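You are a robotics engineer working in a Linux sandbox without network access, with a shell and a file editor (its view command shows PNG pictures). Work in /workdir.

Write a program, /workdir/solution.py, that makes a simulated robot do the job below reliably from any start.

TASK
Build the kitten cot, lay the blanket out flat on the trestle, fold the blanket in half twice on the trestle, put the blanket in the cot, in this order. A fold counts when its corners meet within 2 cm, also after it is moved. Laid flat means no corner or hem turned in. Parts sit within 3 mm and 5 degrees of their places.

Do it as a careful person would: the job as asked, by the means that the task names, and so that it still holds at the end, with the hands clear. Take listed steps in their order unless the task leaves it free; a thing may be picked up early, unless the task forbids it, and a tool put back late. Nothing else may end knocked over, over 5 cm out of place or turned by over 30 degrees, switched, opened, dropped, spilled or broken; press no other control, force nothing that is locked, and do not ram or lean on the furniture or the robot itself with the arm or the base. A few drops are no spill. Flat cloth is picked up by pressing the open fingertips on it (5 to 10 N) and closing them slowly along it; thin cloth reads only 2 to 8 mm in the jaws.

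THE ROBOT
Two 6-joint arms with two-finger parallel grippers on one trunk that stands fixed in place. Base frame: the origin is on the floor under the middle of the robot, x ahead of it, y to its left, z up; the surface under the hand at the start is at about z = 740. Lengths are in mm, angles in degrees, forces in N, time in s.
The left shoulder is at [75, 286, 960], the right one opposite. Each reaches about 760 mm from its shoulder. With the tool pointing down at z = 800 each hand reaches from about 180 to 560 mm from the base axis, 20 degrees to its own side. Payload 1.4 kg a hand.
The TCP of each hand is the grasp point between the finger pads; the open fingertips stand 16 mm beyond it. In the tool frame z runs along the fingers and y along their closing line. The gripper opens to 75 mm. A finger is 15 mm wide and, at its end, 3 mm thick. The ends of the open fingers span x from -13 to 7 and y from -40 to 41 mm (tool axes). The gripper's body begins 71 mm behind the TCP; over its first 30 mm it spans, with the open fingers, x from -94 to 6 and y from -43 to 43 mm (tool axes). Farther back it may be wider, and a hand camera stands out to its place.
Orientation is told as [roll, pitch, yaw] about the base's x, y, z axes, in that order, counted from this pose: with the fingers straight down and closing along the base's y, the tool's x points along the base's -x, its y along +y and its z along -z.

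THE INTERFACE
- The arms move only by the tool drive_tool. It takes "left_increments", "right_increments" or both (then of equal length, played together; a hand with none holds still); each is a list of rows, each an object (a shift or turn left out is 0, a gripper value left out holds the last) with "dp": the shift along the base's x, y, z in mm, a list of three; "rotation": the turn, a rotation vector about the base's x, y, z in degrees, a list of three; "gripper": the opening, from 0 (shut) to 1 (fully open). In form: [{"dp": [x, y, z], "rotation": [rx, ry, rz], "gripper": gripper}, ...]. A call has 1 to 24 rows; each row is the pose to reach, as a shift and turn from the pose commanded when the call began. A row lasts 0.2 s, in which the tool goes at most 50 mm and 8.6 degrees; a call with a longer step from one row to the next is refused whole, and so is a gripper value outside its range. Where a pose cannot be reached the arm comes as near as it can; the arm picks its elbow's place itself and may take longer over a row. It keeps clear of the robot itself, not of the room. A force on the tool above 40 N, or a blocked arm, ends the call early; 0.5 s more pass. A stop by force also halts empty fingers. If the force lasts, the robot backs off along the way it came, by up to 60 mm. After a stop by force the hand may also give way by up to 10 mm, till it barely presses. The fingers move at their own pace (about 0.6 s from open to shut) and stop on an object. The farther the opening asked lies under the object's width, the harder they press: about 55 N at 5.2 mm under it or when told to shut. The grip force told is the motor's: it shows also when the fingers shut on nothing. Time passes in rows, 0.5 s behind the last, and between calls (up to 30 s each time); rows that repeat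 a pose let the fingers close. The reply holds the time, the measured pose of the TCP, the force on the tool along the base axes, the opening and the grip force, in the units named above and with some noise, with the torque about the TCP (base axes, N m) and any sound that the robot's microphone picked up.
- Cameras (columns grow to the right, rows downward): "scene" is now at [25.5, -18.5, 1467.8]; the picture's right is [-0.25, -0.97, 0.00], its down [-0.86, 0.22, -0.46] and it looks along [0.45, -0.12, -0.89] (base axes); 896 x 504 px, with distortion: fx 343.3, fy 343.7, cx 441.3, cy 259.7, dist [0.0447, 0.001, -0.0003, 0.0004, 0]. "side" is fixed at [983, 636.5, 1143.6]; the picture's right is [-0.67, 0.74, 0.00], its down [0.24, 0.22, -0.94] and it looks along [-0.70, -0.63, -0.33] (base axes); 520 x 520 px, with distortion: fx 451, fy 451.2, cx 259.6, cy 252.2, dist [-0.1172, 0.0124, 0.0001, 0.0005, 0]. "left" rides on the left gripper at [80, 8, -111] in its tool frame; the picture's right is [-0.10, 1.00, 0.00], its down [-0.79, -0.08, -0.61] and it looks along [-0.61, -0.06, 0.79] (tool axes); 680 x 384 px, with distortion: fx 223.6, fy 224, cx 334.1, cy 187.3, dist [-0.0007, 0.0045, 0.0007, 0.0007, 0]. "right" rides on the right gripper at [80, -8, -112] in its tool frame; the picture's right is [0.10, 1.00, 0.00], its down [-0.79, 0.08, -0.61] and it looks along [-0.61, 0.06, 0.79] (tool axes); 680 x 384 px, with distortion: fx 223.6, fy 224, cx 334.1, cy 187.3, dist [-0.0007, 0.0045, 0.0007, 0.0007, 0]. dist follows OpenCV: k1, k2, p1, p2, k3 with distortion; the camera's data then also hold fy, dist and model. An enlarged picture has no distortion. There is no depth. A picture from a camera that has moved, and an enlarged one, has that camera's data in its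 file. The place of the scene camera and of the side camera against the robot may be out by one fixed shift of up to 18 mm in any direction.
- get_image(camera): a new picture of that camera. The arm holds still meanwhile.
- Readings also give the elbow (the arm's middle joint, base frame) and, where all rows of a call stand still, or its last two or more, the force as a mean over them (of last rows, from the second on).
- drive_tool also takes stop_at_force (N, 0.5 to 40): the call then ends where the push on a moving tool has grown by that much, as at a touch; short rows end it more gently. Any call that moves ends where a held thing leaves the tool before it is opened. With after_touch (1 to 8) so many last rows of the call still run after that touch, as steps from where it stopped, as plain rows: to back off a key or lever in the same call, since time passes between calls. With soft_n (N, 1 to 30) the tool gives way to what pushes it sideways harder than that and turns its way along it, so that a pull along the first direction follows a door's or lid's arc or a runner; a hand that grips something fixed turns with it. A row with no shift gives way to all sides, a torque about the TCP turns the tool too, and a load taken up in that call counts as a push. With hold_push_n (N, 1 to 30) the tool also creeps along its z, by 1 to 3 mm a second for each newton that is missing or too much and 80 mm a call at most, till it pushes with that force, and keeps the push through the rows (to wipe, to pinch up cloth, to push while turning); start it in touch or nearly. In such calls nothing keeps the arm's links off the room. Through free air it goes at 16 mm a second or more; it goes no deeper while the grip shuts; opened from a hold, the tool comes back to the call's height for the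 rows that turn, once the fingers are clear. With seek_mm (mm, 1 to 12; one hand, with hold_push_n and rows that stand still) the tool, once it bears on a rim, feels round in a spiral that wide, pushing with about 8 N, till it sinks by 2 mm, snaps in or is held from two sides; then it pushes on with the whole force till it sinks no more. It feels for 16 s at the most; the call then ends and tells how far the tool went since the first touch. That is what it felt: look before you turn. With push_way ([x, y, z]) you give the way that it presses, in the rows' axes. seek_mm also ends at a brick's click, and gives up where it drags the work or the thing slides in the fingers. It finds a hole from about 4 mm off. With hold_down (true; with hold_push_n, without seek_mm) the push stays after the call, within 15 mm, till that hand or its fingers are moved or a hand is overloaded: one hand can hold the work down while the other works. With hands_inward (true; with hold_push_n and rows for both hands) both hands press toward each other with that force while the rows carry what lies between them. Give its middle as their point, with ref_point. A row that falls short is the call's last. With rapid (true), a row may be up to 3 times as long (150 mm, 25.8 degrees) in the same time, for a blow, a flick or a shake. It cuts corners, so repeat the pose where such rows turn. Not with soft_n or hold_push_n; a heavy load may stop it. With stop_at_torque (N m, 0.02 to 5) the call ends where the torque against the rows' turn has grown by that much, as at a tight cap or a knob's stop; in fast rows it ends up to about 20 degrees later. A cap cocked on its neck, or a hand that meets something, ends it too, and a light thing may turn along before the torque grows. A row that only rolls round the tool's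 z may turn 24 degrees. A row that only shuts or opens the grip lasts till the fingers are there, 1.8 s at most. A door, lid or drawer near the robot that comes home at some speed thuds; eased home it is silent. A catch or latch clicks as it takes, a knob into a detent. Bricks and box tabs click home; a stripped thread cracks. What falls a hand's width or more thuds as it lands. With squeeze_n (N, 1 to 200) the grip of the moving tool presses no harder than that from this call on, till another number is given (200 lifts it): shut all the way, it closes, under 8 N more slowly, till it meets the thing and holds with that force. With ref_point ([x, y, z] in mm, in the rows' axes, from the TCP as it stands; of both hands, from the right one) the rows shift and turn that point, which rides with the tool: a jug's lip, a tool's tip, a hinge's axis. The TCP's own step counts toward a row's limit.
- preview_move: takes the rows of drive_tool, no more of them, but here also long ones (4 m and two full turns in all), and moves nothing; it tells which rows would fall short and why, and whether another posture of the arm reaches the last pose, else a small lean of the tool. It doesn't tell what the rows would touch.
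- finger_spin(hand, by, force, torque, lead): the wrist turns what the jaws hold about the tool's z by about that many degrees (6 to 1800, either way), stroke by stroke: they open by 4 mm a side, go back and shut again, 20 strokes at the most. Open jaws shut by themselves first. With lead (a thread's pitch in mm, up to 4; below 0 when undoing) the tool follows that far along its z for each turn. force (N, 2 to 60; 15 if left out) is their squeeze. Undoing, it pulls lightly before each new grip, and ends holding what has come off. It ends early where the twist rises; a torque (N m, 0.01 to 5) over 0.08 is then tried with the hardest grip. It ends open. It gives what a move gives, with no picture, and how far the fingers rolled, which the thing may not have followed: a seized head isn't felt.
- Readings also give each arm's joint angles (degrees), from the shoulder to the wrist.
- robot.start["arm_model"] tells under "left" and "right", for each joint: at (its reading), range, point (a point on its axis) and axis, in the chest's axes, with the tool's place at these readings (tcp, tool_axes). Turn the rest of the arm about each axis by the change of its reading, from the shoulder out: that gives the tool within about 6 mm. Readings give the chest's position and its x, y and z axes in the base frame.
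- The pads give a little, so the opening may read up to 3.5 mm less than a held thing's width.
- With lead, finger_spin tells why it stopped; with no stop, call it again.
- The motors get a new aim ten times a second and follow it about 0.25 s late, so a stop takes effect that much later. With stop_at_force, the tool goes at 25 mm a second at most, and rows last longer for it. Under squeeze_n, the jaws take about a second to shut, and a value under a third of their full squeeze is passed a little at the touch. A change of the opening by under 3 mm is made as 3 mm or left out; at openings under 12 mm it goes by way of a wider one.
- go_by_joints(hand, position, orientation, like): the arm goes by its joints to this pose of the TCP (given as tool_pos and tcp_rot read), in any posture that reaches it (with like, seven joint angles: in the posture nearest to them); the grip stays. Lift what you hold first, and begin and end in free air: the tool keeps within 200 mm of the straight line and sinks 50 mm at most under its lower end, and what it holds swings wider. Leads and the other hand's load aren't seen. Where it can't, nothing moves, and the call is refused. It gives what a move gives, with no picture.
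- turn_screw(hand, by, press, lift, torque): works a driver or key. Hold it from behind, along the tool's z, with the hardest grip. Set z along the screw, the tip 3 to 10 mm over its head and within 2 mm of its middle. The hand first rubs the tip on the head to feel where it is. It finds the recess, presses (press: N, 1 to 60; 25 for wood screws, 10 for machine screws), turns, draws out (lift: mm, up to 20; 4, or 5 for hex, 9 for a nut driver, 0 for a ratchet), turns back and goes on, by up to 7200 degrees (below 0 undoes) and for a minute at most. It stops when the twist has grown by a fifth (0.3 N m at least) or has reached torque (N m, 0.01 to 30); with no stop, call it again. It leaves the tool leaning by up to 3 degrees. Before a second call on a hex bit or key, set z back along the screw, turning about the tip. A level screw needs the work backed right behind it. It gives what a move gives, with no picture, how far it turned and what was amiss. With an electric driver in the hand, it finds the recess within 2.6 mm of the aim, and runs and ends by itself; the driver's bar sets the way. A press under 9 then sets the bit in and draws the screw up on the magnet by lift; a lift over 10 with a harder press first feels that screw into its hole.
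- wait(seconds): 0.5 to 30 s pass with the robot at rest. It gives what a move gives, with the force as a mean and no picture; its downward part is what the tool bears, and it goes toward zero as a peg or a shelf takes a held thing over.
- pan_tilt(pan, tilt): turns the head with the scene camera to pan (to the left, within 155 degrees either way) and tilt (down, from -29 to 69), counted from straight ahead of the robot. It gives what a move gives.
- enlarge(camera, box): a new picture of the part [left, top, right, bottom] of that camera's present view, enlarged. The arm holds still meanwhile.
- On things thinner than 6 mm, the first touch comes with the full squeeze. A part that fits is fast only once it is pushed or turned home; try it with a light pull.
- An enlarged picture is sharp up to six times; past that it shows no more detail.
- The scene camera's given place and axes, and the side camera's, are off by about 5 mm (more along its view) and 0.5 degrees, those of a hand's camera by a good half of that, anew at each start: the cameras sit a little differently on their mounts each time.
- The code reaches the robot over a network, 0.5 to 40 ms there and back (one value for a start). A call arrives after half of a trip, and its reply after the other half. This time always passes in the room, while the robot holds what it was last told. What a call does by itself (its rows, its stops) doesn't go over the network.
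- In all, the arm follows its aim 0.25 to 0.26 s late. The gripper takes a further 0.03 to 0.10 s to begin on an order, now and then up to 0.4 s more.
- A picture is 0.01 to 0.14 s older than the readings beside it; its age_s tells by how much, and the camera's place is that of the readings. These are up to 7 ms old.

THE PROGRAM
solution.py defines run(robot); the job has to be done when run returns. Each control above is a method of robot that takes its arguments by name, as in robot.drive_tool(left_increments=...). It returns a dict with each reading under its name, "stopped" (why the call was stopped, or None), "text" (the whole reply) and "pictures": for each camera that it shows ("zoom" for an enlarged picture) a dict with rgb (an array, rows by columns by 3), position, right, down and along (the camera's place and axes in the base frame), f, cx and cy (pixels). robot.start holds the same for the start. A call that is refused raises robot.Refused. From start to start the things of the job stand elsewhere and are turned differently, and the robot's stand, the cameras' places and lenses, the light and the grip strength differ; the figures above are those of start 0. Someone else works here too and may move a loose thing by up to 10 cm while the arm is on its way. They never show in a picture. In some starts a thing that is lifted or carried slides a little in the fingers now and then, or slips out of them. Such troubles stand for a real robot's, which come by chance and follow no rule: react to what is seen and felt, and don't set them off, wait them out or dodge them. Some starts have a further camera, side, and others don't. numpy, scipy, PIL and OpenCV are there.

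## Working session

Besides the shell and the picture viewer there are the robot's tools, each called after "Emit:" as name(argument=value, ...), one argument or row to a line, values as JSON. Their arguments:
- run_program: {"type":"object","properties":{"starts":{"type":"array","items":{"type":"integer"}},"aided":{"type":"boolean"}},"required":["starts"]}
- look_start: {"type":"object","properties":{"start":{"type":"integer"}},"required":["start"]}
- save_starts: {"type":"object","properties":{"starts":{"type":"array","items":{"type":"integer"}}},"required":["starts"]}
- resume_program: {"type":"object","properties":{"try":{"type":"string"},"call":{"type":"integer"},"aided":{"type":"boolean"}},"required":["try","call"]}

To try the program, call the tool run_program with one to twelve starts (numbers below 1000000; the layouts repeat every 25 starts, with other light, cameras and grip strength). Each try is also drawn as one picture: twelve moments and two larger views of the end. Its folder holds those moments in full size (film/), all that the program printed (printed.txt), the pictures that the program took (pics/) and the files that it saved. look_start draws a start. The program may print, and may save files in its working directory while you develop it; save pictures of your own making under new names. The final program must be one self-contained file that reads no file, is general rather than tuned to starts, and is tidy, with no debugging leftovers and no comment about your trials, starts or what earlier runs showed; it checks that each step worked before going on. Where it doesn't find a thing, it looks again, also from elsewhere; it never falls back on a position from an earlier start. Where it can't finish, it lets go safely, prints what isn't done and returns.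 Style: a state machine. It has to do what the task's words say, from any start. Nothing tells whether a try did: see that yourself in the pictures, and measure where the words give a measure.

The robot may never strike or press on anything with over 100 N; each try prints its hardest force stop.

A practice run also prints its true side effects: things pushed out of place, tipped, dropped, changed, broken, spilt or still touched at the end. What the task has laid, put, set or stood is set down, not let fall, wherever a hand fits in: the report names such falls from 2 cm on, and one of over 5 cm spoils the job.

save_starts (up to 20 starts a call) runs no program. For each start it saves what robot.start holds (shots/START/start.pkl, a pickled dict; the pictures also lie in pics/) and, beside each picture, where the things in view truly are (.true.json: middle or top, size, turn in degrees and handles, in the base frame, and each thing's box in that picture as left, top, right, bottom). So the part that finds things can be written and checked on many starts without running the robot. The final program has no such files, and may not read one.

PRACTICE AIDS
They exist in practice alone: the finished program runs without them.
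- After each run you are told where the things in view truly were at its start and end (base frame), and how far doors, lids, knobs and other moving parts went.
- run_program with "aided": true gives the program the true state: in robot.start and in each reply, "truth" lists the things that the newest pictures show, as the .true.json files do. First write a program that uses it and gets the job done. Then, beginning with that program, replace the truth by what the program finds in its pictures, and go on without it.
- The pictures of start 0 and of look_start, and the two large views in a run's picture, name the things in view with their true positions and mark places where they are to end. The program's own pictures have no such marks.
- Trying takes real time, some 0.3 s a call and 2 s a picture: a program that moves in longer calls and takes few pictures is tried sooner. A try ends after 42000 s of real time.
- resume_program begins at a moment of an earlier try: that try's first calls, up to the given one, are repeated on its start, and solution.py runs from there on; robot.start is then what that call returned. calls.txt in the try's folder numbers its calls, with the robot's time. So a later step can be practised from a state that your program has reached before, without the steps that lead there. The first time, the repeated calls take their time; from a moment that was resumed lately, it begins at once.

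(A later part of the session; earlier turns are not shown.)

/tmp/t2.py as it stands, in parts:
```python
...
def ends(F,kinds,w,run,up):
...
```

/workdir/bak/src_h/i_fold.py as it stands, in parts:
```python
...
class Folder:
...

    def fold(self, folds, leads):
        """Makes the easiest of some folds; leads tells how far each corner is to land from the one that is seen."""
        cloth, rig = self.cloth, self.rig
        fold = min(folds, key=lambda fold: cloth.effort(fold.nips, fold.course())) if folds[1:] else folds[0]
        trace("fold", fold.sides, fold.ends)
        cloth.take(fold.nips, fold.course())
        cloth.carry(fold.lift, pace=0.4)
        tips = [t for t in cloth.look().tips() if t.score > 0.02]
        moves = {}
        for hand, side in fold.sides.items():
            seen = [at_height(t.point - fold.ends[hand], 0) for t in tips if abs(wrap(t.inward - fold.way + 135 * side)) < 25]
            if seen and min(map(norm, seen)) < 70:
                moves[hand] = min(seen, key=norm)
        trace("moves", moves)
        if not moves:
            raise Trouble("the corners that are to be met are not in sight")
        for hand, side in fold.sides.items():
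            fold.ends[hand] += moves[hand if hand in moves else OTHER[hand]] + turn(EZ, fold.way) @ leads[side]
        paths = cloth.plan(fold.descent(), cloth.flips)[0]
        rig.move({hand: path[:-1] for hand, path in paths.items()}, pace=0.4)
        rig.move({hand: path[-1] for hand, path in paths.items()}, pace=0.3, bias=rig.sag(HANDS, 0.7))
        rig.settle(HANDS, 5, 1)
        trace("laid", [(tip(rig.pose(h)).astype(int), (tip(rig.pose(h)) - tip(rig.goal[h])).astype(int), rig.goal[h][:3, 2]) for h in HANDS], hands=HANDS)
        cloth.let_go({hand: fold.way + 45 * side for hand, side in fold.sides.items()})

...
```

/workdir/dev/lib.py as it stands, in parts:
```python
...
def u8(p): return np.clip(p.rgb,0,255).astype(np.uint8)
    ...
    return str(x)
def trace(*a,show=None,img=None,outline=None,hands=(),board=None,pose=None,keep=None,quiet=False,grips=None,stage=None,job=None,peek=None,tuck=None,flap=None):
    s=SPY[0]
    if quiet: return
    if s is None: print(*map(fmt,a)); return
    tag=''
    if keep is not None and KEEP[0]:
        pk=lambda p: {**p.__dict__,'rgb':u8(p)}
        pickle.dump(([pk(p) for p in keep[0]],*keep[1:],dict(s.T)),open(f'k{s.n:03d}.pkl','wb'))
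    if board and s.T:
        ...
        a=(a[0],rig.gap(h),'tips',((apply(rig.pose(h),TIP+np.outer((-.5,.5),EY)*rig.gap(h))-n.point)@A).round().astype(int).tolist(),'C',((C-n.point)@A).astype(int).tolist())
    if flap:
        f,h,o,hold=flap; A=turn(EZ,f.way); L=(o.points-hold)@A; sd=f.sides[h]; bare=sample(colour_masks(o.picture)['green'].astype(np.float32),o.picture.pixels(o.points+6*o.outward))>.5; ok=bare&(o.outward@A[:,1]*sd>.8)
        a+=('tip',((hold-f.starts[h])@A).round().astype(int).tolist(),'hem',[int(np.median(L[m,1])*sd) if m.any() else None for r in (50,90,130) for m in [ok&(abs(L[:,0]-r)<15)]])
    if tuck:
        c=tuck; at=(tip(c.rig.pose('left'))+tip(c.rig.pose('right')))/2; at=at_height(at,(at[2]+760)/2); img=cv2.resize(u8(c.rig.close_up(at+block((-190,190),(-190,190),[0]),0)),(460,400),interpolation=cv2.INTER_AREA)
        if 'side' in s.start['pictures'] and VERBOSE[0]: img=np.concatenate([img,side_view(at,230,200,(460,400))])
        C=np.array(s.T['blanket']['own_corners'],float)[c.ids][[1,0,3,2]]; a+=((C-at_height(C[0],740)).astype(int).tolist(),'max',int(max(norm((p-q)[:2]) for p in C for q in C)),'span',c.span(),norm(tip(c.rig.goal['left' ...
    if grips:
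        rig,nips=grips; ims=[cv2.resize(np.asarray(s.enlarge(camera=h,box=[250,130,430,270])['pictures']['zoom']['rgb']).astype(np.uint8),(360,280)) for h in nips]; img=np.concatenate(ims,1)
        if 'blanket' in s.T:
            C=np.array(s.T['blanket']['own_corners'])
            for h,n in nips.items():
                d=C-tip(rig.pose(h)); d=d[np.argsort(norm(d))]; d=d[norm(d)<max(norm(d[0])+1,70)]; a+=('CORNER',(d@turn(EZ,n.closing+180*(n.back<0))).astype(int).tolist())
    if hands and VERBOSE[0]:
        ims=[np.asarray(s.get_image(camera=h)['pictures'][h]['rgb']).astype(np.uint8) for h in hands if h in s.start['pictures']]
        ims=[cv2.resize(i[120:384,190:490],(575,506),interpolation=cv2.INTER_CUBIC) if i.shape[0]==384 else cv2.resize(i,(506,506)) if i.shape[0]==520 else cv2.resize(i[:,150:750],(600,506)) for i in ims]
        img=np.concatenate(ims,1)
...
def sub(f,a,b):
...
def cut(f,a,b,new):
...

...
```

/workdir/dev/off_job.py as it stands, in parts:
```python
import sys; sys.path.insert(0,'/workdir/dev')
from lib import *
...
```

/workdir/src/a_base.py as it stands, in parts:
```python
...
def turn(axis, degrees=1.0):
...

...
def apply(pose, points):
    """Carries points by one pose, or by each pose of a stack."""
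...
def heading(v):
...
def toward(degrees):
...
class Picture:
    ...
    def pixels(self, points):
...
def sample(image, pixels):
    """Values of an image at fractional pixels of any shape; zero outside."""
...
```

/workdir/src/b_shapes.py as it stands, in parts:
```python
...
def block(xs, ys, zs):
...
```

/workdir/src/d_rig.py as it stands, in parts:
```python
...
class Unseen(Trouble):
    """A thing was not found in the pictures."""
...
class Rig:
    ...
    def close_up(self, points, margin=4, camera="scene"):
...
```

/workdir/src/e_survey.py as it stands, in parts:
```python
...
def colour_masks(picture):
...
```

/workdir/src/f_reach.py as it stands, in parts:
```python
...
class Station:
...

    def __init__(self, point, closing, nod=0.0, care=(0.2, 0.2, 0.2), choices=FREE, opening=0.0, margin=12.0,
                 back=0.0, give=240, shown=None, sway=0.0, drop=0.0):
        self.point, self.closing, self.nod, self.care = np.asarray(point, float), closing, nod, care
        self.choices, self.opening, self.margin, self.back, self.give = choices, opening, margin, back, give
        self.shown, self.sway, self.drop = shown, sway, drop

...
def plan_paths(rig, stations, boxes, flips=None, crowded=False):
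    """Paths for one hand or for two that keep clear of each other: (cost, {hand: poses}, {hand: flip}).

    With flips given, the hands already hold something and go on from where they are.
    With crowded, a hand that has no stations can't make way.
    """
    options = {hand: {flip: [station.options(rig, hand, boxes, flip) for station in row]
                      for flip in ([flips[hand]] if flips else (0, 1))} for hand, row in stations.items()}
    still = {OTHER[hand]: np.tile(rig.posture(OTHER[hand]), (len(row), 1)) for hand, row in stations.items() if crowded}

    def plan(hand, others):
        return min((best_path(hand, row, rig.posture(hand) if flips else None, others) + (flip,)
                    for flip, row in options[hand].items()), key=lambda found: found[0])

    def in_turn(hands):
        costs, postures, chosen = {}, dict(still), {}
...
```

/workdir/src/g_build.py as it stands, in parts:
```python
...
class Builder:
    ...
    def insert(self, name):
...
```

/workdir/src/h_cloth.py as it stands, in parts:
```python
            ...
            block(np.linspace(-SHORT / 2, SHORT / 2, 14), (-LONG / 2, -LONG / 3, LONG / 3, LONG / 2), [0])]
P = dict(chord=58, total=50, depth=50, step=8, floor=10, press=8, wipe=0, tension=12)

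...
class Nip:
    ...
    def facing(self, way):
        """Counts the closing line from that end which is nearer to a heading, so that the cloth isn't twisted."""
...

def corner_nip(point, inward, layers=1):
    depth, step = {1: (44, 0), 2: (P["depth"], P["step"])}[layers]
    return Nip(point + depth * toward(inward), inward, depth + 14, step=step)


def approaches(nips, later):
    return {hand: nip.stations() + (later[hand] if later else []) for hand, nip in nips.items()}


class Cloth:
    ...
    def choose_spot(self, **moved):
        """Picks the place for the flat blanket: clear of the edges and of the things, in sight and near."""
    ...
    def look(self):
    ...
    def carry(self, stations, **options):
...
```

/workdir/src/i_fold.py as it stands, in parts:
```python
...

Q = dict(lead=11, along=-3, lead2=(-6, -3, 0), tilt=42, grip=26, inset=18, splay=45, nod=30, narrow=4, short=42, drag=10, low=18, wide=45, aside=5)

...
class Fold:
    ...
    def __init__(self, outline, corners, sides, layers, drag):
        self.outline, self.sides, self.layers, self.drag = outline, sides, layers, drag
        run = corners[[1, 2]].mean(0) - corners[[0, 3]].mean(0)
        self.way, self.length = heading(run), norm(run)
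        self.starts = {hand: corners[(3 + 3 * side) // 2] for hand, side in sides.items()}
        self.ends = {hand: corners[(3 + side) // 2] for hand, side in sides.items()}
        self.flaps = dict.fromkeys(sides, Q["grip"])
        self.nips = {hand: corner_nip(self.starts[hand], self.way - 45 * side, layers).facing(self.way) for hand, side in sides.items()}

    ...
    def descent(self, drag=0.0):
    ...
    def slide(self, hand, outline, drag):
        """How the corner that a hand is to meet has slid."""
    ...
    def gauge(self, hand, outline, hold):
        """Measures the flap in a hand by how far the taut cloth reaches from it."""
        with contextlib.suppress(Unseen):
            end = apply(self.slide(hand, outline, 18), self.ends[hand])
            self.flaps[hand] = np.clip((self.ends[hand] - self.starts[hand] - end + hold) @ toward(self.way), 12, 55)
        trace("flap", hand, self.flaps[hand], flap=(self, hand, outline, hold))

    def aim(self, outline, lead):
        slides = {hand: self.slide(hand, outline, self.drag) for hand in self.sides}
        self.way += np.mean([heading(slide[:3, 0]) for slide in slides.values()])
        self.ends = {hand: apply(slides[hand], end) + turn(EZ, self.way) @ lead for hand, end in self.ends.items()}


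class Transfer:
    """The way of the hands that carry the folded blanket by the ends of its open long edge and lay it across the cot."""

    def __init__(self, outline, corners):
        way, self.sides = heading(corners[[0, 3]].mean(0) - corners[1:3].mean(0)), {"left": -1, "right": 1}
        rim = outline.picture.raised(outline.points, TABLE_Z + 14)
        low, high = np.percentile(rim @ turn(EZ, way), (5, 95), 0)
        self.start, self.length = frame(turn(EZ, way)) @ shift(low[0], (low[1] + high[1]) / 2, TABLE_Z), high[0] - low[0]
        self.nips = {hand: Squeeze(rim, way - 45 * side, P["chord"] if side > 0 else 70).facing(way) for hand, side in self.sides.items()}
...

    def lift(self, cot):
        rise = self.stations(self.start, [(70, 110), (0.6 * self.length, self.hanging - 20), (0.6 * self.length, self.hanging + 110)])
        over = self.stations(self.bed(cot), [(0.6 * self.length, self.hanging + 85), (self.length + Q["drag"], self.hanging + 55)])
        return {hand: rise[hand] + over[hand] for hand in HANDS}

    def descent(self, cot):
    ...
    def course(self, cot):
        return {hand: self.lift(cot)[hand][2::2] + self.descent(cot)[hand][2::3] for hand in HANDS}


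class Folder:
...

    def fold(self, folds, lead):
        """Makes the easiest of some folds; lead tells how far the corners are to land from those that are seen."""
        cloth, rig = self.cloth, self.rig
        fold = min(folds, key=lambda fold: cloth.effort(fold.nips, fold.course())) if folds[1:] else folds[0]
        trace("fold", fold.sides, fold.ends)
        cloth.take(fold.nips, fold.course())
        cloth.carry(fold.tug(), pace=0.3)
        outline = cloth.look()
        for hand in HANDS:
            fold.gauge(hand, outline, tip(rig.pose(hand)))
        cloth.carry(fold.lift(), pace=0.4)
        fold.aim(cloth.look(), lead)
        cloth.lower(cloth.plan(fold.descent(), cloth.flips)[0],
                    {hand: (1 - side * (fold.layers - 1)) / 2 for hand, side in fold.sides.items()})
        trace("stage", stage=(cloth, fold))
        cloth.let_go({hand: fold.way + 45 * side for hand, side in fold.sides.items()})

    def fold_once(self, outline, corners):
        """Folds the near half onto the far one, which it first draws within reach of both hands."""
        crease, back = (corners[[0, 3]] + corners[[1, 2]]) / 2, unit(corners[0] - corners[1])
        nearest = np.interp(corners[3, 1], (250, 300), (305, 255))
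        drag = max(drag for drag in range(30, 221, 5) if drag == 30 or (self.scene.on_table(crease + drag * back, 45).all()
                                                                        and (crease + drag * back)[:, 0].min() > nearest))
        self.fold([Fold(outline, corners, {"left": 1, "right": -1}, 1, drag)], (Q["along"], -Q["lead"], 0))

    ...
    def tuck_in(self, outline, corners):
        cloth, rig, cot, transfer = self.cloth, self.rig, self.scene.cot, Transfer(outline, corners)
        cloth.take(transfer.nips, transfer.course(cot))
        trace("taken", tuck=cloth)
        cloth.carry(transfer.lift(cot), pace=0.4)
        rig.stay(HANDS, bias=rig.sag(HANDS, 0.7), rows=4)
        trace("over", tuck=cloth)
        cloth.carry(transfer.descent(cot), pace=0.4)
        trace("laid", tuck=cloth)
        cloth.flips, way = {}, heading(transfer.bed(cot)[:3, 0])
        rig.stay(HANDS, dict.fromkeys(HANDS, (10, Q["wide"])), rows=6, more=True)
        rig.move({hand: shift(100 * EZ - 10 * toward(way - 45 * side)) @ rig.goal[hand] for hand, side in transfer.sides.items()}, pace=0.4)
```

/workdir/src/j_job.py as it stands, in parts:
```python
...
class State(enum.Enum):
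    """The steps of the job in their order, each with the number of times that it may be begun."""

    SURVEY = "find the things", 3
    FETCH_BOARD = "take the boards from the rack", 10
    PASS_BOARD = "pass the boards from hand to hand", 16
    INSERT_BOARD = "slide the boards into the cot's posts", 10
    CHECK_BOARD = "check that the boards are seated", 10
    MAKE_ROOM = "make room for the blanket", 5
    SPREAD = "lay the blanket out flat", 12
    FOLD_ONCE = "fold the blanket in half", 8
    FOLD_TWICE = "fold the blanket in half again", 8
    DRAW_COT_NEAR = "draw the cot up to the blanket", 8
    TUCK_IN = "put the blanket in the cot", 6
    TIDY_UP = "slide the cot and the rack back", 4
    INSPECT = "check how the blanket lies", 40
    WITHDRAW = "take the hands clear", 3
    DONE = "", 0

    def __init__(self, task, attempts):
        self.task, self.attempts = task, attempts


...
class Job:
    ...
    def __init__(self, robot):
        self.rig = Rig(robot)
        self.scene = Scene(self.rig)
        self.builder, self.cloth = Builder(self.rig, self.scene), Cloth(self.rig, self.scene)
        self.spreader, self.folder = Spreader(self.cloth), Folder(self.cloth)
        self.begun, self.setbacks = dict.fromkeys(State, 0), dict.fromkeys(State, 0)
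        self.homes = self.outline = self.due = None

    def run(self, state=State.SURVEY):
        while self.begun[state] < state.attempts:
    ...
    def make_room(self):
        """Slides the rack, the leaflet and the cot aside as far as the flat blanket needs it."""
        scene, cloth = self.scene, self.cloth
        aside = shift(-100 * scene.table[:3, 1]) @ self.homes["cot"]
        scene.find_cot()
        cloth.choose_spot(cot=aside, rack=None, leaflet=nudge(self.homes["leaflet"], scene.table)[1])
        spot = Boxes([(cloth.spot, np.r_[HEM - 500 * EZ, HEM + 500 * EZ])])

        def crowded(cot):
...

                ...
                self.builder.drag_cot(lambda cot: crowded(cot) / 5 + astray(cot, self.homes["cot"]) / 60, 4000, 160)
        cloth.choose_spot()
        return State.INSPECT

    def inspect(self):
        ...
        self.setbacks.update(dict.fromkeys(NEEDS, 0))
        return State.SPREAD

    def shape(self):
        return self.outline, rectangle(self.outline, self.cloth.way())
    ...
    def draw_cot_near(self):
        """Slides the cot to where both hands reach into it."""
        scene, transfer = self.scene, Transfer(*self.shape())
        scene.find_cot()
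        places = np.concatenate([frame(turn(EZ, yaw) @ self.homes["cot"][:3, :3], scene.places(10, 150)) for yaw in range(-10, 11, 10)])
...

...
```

```bash
cd /workdir && cat > /tmp/e.py <<'EOF'
import sys; sys.path.insert(0,'/workdir/dev')
from lib import *
sub('i','Q = dict(lead=11, along=-3, lead2=(-6, -3, 0),','Q = dict(lead={1: (-10, -11, 0), -1: (-3, -11, 0)}, lead2={1: (-6, -3, 0), -1: (-6, -6, 0)}, crease=0,')
sub('i','''        self.nips = {hand: corner_nip(self.starts[hand], self.way - 45 * side, layers).facing(self.way) for hand, side in sides.items()}''',
'''        self.nips = {hand: corner_nip(self.starts[hand], self.way - 45 * side, 38 + 6 * layers, (P["step"] if side > 0 else Q["crease"]) * (layers > 1)).facing(self.way)
                     for hand, side in sides.items()}''')
cut('h','def corner_nip','def approaches','''def corner_nip(point, inward, depth=44, step=0):
    return Nip(point + depth * toward(inward), inward, depth + 14, step=step)


''')
sub('h',' depth=50,','')
sub('i','''            self.flaps[hand] = np.clip((self.ends[hand] - self.starts[hand] - end + hold) @ toward(self.way), 12, 55)''',
'''            flap = (self.ends[hand] - self.starts[hand] - end + hold) @ toward(self.way)
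            self.flaps[hand] += 0.4 * self.layers * (np.clip(flap, 12, 55) - self.flaps[hand])''')
sub('i','dict.fromkeys(sides, Q["grip"])','dict.fromkeys(sides, 19 + 4 * layers)')
sub('i',' grip=26,','')
cut('i','    def aim(','class Transfer','''    def aim(self, outline, leads):
        """Follows the corners that are to be met; a hidden one is taken to have slid like the other."""
        slides = {}
        for hand in HANDS:
            with contextlib.suppress(Unseen):
                slides[hand] = self.slide(hand, outline, self.drag)
                slides.setdefault(OTHER[hand], slides[hand])
        if not slides:
            raise Unseen("too little of the blanket's hem is in sight")
        self.way += np.mean([heading(slide[:3, 0]) for slide in slides.values()])
        self.ends = {hand: apply(slides[hand], self.ends[hand]) + turn(EZ, self.way) @ leads[side] for hand, side in self.sides.items()}


''')
sub('i','def fold(self, folds, lead):','def fold(self, folds, leads):')
sub('i','lead tells how far','leads tell how far')
sub('i','cloth.look(), lead)','cloth.look(), leads)')
sub('i','(Q["along"], -Q["lead"], 0)','Q["lead"]')
# flips
sub('f','''    def __init__(self, point, closing, nod=0.0,''','''    flips = (0, 1)

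    def __init__(self, point, closing, nod=0.0,''')
sub('f','if flips else (0, 1))}','if flips else row[-1].flips)}')
sub('i','''        return {hand: self.lift(cot)[hand][2::2] + self.descent(cot)[hand][2::3] for hand in HANDS}
''','''        """The stations that decide how to take hold; the left hand's camera is to be on the outside."""
        stations = {hand: self.lift(cot)[hand][1::2] + self.descent(cot)[hand][2::3] for hand in HANDS}
        stations["left"][-1].flips = (1,)
        return stations

    def vacated(self):
        """The patch of the trestle that comes into view as the four corners are peeled off it."""
        return apply(self.start, block(np.arange(14, 45, 3), self.holds["right"][1] + np.arange(-50, 20, 3), [4]))
''')
sub('i','''    def lift(self, cot):
        rise = self.stations(self.start, [(70, 110), (0.6''','''    def peel(self):
        return self.stations(self.start, [(70, 110)])

    def lift(self, cot):
        rise = self.stations(self.start, [(0.6''')
sub('i','''        trace("taken", tuck=cloth)
''','''        cloth.carry(transfer.peel(), pace=0.4)
        picture = rig.close_up(transfer.vacated(), 70, "left")
        left_behind = sample(colour_masks(picture)["cloth"].astype(np.float32), picture.pixels(transfer.vacated())).mean()
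        trace("taken", left_behind, tuck=cloth, marked=(picture, transfer.vacated()))
''')
sub('j','MAKE_ROOM = "make room for the blanket", 5','MAKE_ROOM = "make room for the blanket", 14')
sub('j','flat", 12','flat", 40')
sub('j','half", 8','half", 24')
sub('j','again", 8','again", 20')
sub('j','to the blanket", 8','to the blanket", 16')
sub('j','in the cot", 6','in the cot", 10')
sub('j','lies", 40','lies", 150')
sub('j','''        self.homes = self.outline = self.due = None
''','''        self.homes = self.outline = self.due = None
        self.roomy = False
''')
sub('j','''        cloth.choose_spot()
''','''        cloth.choose_spot()
        self.roomy, self.due = True, State.FOLD_ONCE
''')
sub('j','''        return State.SPREAD

''','''        return State.SPREAD if self.roomy else State.MAKE_ROOM

''')
sub('j','''        scene, transfer = self.scene, Transfer(*self.shape())
''','''        scene, transfer, self.roomy = self.scene, Transfer(*self.shape()), False
''')
s=open('/workdir/dev/lib.py').read()
s=s.replace('tuck=None,flap=None)','tuck=None,flap=None,marked=None)').replace('''    if grips:
''','''    if marked:
        p,pts=marked; im=u8(p); [cv2.circle(im,tuple(u.astype(int)),1,(255,255,0),-1) for u in p.pixels(pts)]; im=cv2.resize(im,(im.shape[1]*400//im.shape[0],400),interpolation=cv2.INTER_AREA); img=im if img is None else np.concatenate([img,im],1)
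    if grips:
''')
open('/workdir/dev/lib.py','w').write(s)
EOF
python3 /tmp/e.py; cat dev/off_job.py; B=1 python3 dev/off_job.py 076 TUCK_IN 2 12 16 19 4 2>&1 | cut -c1-220
```

```text
import sys; sys.path.insert(0,'/workdir/dev')
from lib import *
import lib
from lib import _Old
Outline.follow=lambda s,o,p,g:g
_t=lib.trace; lib.trace=lambda *a,**k:None
_pp=lib.plan_paths
def pp(rig,st,*a):
    r=_pp(rig,st,*a); print('  plan',len(min(st.values(),key=len)),round(r[0],1),*[(h[0],r[2][h],tip(p[-1]).astype(int).tolist(),p[-1][:3,2].round(1).tolist(),int(wrap(heading(p[-1][:3,1])+180*r[2][h]-st[h][-1].closing))) for h,p in r[1].items()]); return r
lib.plan_paths=pp
for s in sys.argv[3:]:
  d=f'runs/{sys.argv[1]}_start{s}'; T=open(d+'/log.txt').read()
  for name in sys.argv[2].split(','):
    call=re.search(r'STATE '+name+r'.*',T); call=re.findall(r'checkpoint (\d+)',T[:call.start()])[-1]
    g,j,st=_Old(open(f'{d}/cp{call}.pkl','rb')).load(); print(s,st.name,call)
    r=Ideal(); r.P=dict(g.sent); g.robot=r; c=j.cloth; o=j.outline=Outline(j.outline.picture,j.scene.on_table); c.look=lambda:o; t=time.time()
    try:
        if name=='DRAW_COT_NEAR':
            if os.environ.get('B'): j.scene.seated=list(BOARDS)
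            j.scene.find_cot=lambda:0; j.builder.steer_cot=lambda goal,t:j.scene.expect_cot(goal); j.draw_cot_near(); tr=Transfer(*j.shape())
            print('  cot',j.scene.cot[:2,3],heading(j.scene.cot[:3,1]),tr.strain(j.scene.cot),tr.length,tr.holds,[norm(n.slide) for n in tr.nips.values()]); j.tuck_in()
        else: getattr(j,name.lower())()
    except Trouble as e: print(e,[(t.name,t.lineno) for t in traceback.extract_tb(e.__traceback__)[1:]])
2 TUCK_IN 145
  plan 7 19.3 ('l', 1, [519, -154, 802], [0.1, -0.8, -0.6], 45) ('r', 1, [515, -334, 786], [0.4, -0.4, -0.8], 0)
  plan 1 1.1 ('l', 1, [452, 162, 850], [-0.1, -0.2, -1.0], 15) ('r', 1, [452, -17, 849], [0.1, 0.1, -1.0], 0)
Traceback (most recent call last):
  File "/workdir/dev/off_job.py", line 22, in <module>
    else: getattr(j,name.lower())()
          ~~~~~~~~~~~~~~~~~~~~~~~^^
  File "/workdir/src/j_job.py", line 181, in tuck_in
    self.folder.tuck_in(*self.shape())
    ~~~~~~~~~~~~~~~~~~~^^^^^^^^^^^^^^^
  File "/workdir/src/i_fold.py", line 212, in tuck_in
    picture = rig.close_up(transfer.vacated(), 70, "left")
  File "/workdir/src/d_rig.py", line 239, in close_up
    reply = self.robot.enlarge(camera=camera, box=[int(v) for v in np.r_[low, high]])
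            ^^^^^^^^^^^^^^^^^^
AttributeError: 'Ideal' object has no attribute 'enlarge'
```

```bash
cd /workdir && sed -i 's/c.look=lambda:o; t=time.time()/c.look=lambda:o; g.close_up=lambda *a:o.picture; t=time.time()/' dev/off_job.py && sed -i 's/int(wrap(heading(p\[-1\]\[:3,1\])+180\*r\[2\]\[h\]-st\[h\]\[-1\].closing)))/[int(wrap(heading(q[:3,1])+180*r[2][h]-x.closing)) for q,x in zip(p,st[h])],solve_arm(h,p)[0][:,5].astype(int).tolist())/' dev/off_job.py && python3 dev/off_job.py 076 TUCK_IN 2 19 4 2>&1 | cut -c1-320; sed -i 's/.flips = (1,)/.flips = (0,)/' src/i_fold.py;  python3 dev/off_job.py 076 TUCK_IN 2 4 2>&1 | cut -c1-320;  sed -i 's/.flips = (0,)/.flips = (1,)/' src/i_fold.py
```

```text
2 TUCK_IN 145
  plan 7 19.3 ('l', 1, [519, -154, 802], [0.1, -0.8, -0.6], [15, 10, 10, 30, 15, 30, 45], [-99, -108, -108, -87, -66, -57, -45]) ('r', 1, [515, -334, 786], [0.4, -0.4, -0.8], [15, 0, 0, 15, 0, 0, 0], [-63, -80, -77, -71, -45, -42, -42])
  plan 1 1.1 ('l', 1, [452, 162, 850], [-0.1, -0.2, -1.0], [15], [-100]) ('r', 1, [452, -17, 849], [0.1, 0.1, -1.0], [0], [-74])
  plan 4 4.4 ('l', 1, [338, -151, 985], [0.0, -0.4, -0.9], [15, 15, -15, -15], [-97, -91, -95, -92]) ('r', 1, [335, -331, 985], [0.1, 0.1, -1.0], [0, 0, 0, 0], [-73, -72, -37, -28])
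  plan 6 4.4 ('l', 1, [519, -154, 802], [0.1, -0.8, -0.6], [-15, 0, 15, 15, 30, 45], [-98, -90, -76, -78, -61, -45]) ('r', 1, [515, -334, 786], [0.4, -0.4, -0.8], [0, 0, 0, 0, 0, 0], [-34, -39, -42, -42, -42, -42])
19 TUCK_IN 130
  plan 7 31.7 ('l', 1, [475, -139, 801], [-0.2, -0.9, -0.4], [15, 10, 10, 30, 0, 15, 30], [-103, -108, -108, -84, -79, -71, -50]) ('r', 0, [478, -309, 785], [0.2, -0.3, -0.9], [-15, 10, 10, 15, -15, -14, -15], [88, 109, 109, 106, 106, 104, 108])
  plan 1 1.4 ('l', 1, [479, 161, 850], [-0.2, -0.7, -0.6], [30], [-102]) ('r', 0, [488, -7, 850], [0.3, 0.0, -1.0], [0], [94])
  plan 4 6.2 ('l', 1, [279, -142, 1001], [-0.4, -0.7, -0.6], [30, 30, 15, 15], [-91, -84, -70, -57]) ('r', 0, [281, -312, 1001], [0.3, -0.1, -1.0], [0, 15, -14, -15], [94, 106, 104, 106])
  plan 6 9.4 ('l', 1, [475, -139, 801], [-0.2, -0.9, -0.4], [15, 15, 15, 30, 30, 30], [-51, -63, -71, -46, -47, -50]) ('r', 0, [478, -309, 785], [0.2, -0.3, -0.9], [-14, -14, -14, -14, -15, -15], [104, 101, 104, 106, 107, 108])
4 TUCK_IN 488
  plan 7 21.9 ('l', 1, [480, -141, 801], [-0.1, -0.8, -0.6], [15, 10, 10, 30, 0, 15, 30], [-103, -111, -111, -92, -83, -74, -59]) ('r', 1, [480, -319, 786], [0.4, -0.4, -0.8], [0, 0, 0, 14, 0, 0, 0], [-86, -86, -81, -71, -48, -45, -43])
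  plan 1 1.1 ('l', 1, [456, 170, 849], [-0.2, -0.6, -0.8], [30], [-101]) ('r', 1, [448, -8, 850], [0.1, -0.2, -1.0], [0], [-83])
  plan 4 5.1 ('l', 1, [296, -141, 989], [-0.2, -0.6, -0.7], [30, 30, 0, 0], [-100, -92, -89, -79]) ('r', 1, [296, -319, 989], [0.1, -0.1, -1.0], [0, 15, 0, 0], [-83, -66, -43, -38])
  plan 6 3.7 ('l', 1, [480, -141, 801], [0.0, -0.6, -0.8], [0, 15, 15, 15, 30, 30], [-79, -67, -72, -74, -58, -60]) ('r', 1, [480, -319, 786], [0.4, -0.4, -0.8], [0, 0, 0, 0, 0, 0], [-34, -40, -43, -44, -44, -43])
2 TUCK_IN 145
  plan 7 17.3 ('l', 0, [519, -154, 802], [0.4, -0.4, -0.8], [0, 0, 0, 0, 0, 15, 0], [52, 56, 54, 58, 89, 98, 84]) ('r', 1, [515, -334, 786], [0.4, -0.4, -0.8], [-15, 0, 0, 15, 0, 0, 0], [-95, -81, -78, -71, -45, -42, -42])
  plan 1 0.8 ('l', 0, [452, 162, 849], [-0.1, -0.1, -1.0], [0], [54]) ('r', 1, [452, -17, 850], [0.3, -0.3, -0.9], [0], [-84])
  plan 4 5.1 ('l', 0, [338, -151, 985], [0.3, -0.3, -0.9], [0, 15, 0, 0], [55, 74, 90, 98]) ('r', 1, [335, -331, 985], [0.1, 0.1, -1.0], [15, 15, 0, 0], [-68, -62, -37, -28])
  plan 6 6.0 ('l', 0, [519, -154, 802], [0.4, -0.4, -0.8], [-15, 0, 15, 15, 15, 0], [81, 88, 98, 99, 98, 84]) ('r', 1, [515, -334, 786], [0.4, -0.4, -0.8], [0, 0, 0, 0, 0, 0], [-34, -39, -42, -42, -42, -42])
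4 TUCK_IN 488
  plan 7 18.5 ('l', 0, [480, -141, 801], [0.3, -0.3, -0.9], [-15, 0, 0, 15, -15, -15, 0], [39, 51, 51, 69, 81, 72, 87]) ('r', 1, [480, -319, 786], [0.4, -0.4, -0.8], [0, 0, 0, 14, 0, 0, 0], [-86, -84, -82, -71, -48, -45, -43])
  plan 1 0.5 ('l', 0, [456, 170, 850], [-0.2, -0.4, -0.9], [0], [41]) ('r', 1, [448, -8, 850], [0.3, -0.3, -0.9], [0], [-88])
  plan 4 5.1 ('l', 0, [296, -141, 989], [0.0, -0.4, -0.9], [0, 0, -15, -15], [52, 59, 78, 81]) ('r', 1, [296, -319, 989], [0.1, -0.1, -1.0], [14, 14, 0, 0], [-73, -71, -43, -38])
  plan 6 4.7 ('l', 0, [480, -141, 801], [0.3, -0.3, -0.9], [-15, 0, 0, 0, 0, 0], [81, 91, 88, 85, 88, 87]) ('r', 1, [480, -319, 786], [0.4, -0.4, -0.8], [0, 0, 0, 0, 0, 0], [-34, -40, -43, -44, -44, -43])
```

```bash
cd /workdir && cat > /tmp/e.py <<'EOF'
import sys; sys.path.insert(0,'/workdir/dev')
from lib import *
sub('i','stations["left"][-1].flips = (1,)','stations["right"][-1].flips = (0,)')
sub('i',"the left hand's camera is","the right hand's camera is")
sub('i','70, "left")','90, "right")')
sub('i','block(np.arange(14, 45, 3), self.holds["right"][1] + np.arange(-50, 20, 3), [4])','block(np.arange(18, 49, 3), self.holds["right"][1] + np.arange(-40, 6, 3), [4])')
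sub('i','[(70, 110)]','[(100, 110)]')
sub('i','tilt=42','tilt=10')
EOF
python3 /tmp/e.py; B=1 python3 dev/off_job.py 076 DRAW_COT_NEAR 2 12 16 19 4 2>&1 | grep -vE "plan [14]" | cut -c1-320
```

```text
2 DRAW_COT_NEAR 124
  cot [ 450.6 -248.4] -0.1570374829012506 2.4503932776756225 204.60372303541084 {'left': array([ 37.2, -94.1,  -0. ]), 'right': array([38.6, 94. , -0. ])} [np.float64(16.0), np.float64(23.999999999999996)]
  plan 7 17.1 ('l', 0, [509, -153, 801], [0.7, -0.1, -0.7], [0, 0, 0, 0, 0, 0, 0], [58, 56, 54, 58, 95, 90, 93]) ('r', 0, [508, -333, 786], [0.0, 0.0, -1.0], [0, 0, 0, 0, -30, -30, -30], [100, 97, 97, 89, 94, 103, 103])
  plan 6 8.7 ('l', 0, [509, -153, 801], [0.7, -0.1, -0.7], [0, 0, 0, -15, 0, 0], [99, 94, 90, 79, 95, 93]) ('r', 0, [508, -333, 786], [0.0, 0.0, -1.0], [-30, -30, -30, -30, -30, -30], [102, 103, 103, 103, 103, 103])
12 DRAW_COT_NEAR 99
  cot [ 470.4 -269.6] 10.24252174923194 3.538282115150215 218.60550540534086 {'left': array([ 51.9, -92.6,   0. ]), 'right': array([35.8, 94. ,  0. ])} [np.float64(18.0), np.float64(24.0)]
  plan 7 20.7 ('l', 0, [518, -165, 802], [0.7, -0.1, -0.7], [0, 0, 0, 0, -15, -15, -15], [61, 59, 59, 68, 97, 91, 88]) ('r', 0, [549, -341, 786], [0.0, 0.0, -1.0], [0, 0, 0, 0, -45, -45, -45], [104, 101, 101, 99, 99, 101, 100])
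  plan 6 15.0 ('l', 0, [518, -165, 802], [0.6, -0.2, -0.8], [-15, 0, 0, 0, 0, 0], [93, 102, 102, 99, 102, 100]) ('r', 0, [549, -341, 786], [0.0, -0.2, -1.0], [-44, -45, -45, -45, -45, -45], [99, 97, 96, 96, 96, 95])
16 DRAW_COT_NEAR 181
  cot [ 402.7 -253.3] 0.5518787955426929 1.0362660343178915 214.78227964088347 {'left': array([ 44.9, -94. ,   0. ]), 'right': array([41.8, 94.5,  0. ])} [np.float64(22.0), np.float64(30.000000000000004)]
  plan 7 27.3 ('l', 0, [465, -157, 801], [0.4, -0.2, -0.9], [0, 0, 0, 0, -15, 0, 15], [59, 55, 55, 61, 86, 95, 105]) ('r', 0, [466, -338, 786], [0.0, 0.0, -1.0], [-15, 10, 10, 0, -30, -30, -30], [86, 107, 107, 96, 95, 104, 104])
  plan 6 9.3 ('l', 0, [465, -157, 801], [0.4, -0.2, -0.9], [0, 0, 0, 0, 0, 15], [94, 88, 87, 88, 91, 105]) ('r', 0, [466, -338, 786], [0.0, 0.0, -1.0], [-15, -15, -30, -30, -30, -30], [101, 107, 98, 99, 104, 104])
19 DRAW_COT_NEAR 107
  cot [ 405.3 -247.9] -0.017377107728377014 1.2957257587918323 219.55124631646652 {'left': array([ 55.4, -86.6,   0. ]), 'right': array([36.5, 90.7,  0. ])} [np.float64(24.000000000000004), np.float64(26.0)]
  plan 7 25.5 ('l', 0, [471, -160, 801], [0.2, -0.4, -0.9], [0, 0, 0, -15, -15, 0, 15], [60, 57, 57, 51, 85, 90, 101]) ('r', 0, [471, -329, 786], [0.0, 0.0, -1.0], [-15, 10, 10, 0, -30, -30, -30], [88, 111, 111, 94, 103, 102, 103])
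  plan 6 8.4 ('l', 0, [471, -160, 801], [0.2, -0.4, -0.9], [0, 0, 0, 0, 0, 15], [97, 94, 90, 88, 90, 101]) ('r', 0, [471, -329, 786], [0.0, 0.0, -1.0], [-30, -30, -30, -30, -30, -30], [101, 102, 102, 102, 103, 103])
4 DRAW_COT_NEAR 464
  cot [ 412.2 -234. ] 0.1915989846706968 0.7039328251787483 207.61668839138912 {'left': array([ 37. , -93.4,   0. ]), 'right': array([41.7, 92.5,  0. ])} [np.float64(16.0), np.float64(24.0)]
  plan 7 18.0 ('l', 0, [471, -139, 801], [0.3, -0.3, -0.9], [0, 0, 0, 0, -15, -15, 0], [54, 51, 51, 54, 82, 77, 87]) ('r', 0, [472, -317, 786], [0.0, 0.0, -1.0], [0, 0, 0, 0, -15, -30, -30], [95, 93, 93, 84, 105, 100, 101])
  plan 6 7.5 ('l', 0, [471, -139, 801], [0.4, -0.1, -0.9], [-15, 0, 0, 0, 0, 0], [82, 88, 89, 90, 93, 91]) ('r', 0, [472, -317, 786], [0.0, 0.0, -1.0], [-15, -15, -30, -30, -30, -30], [105, 108, 100, 101, 101, 101])
```

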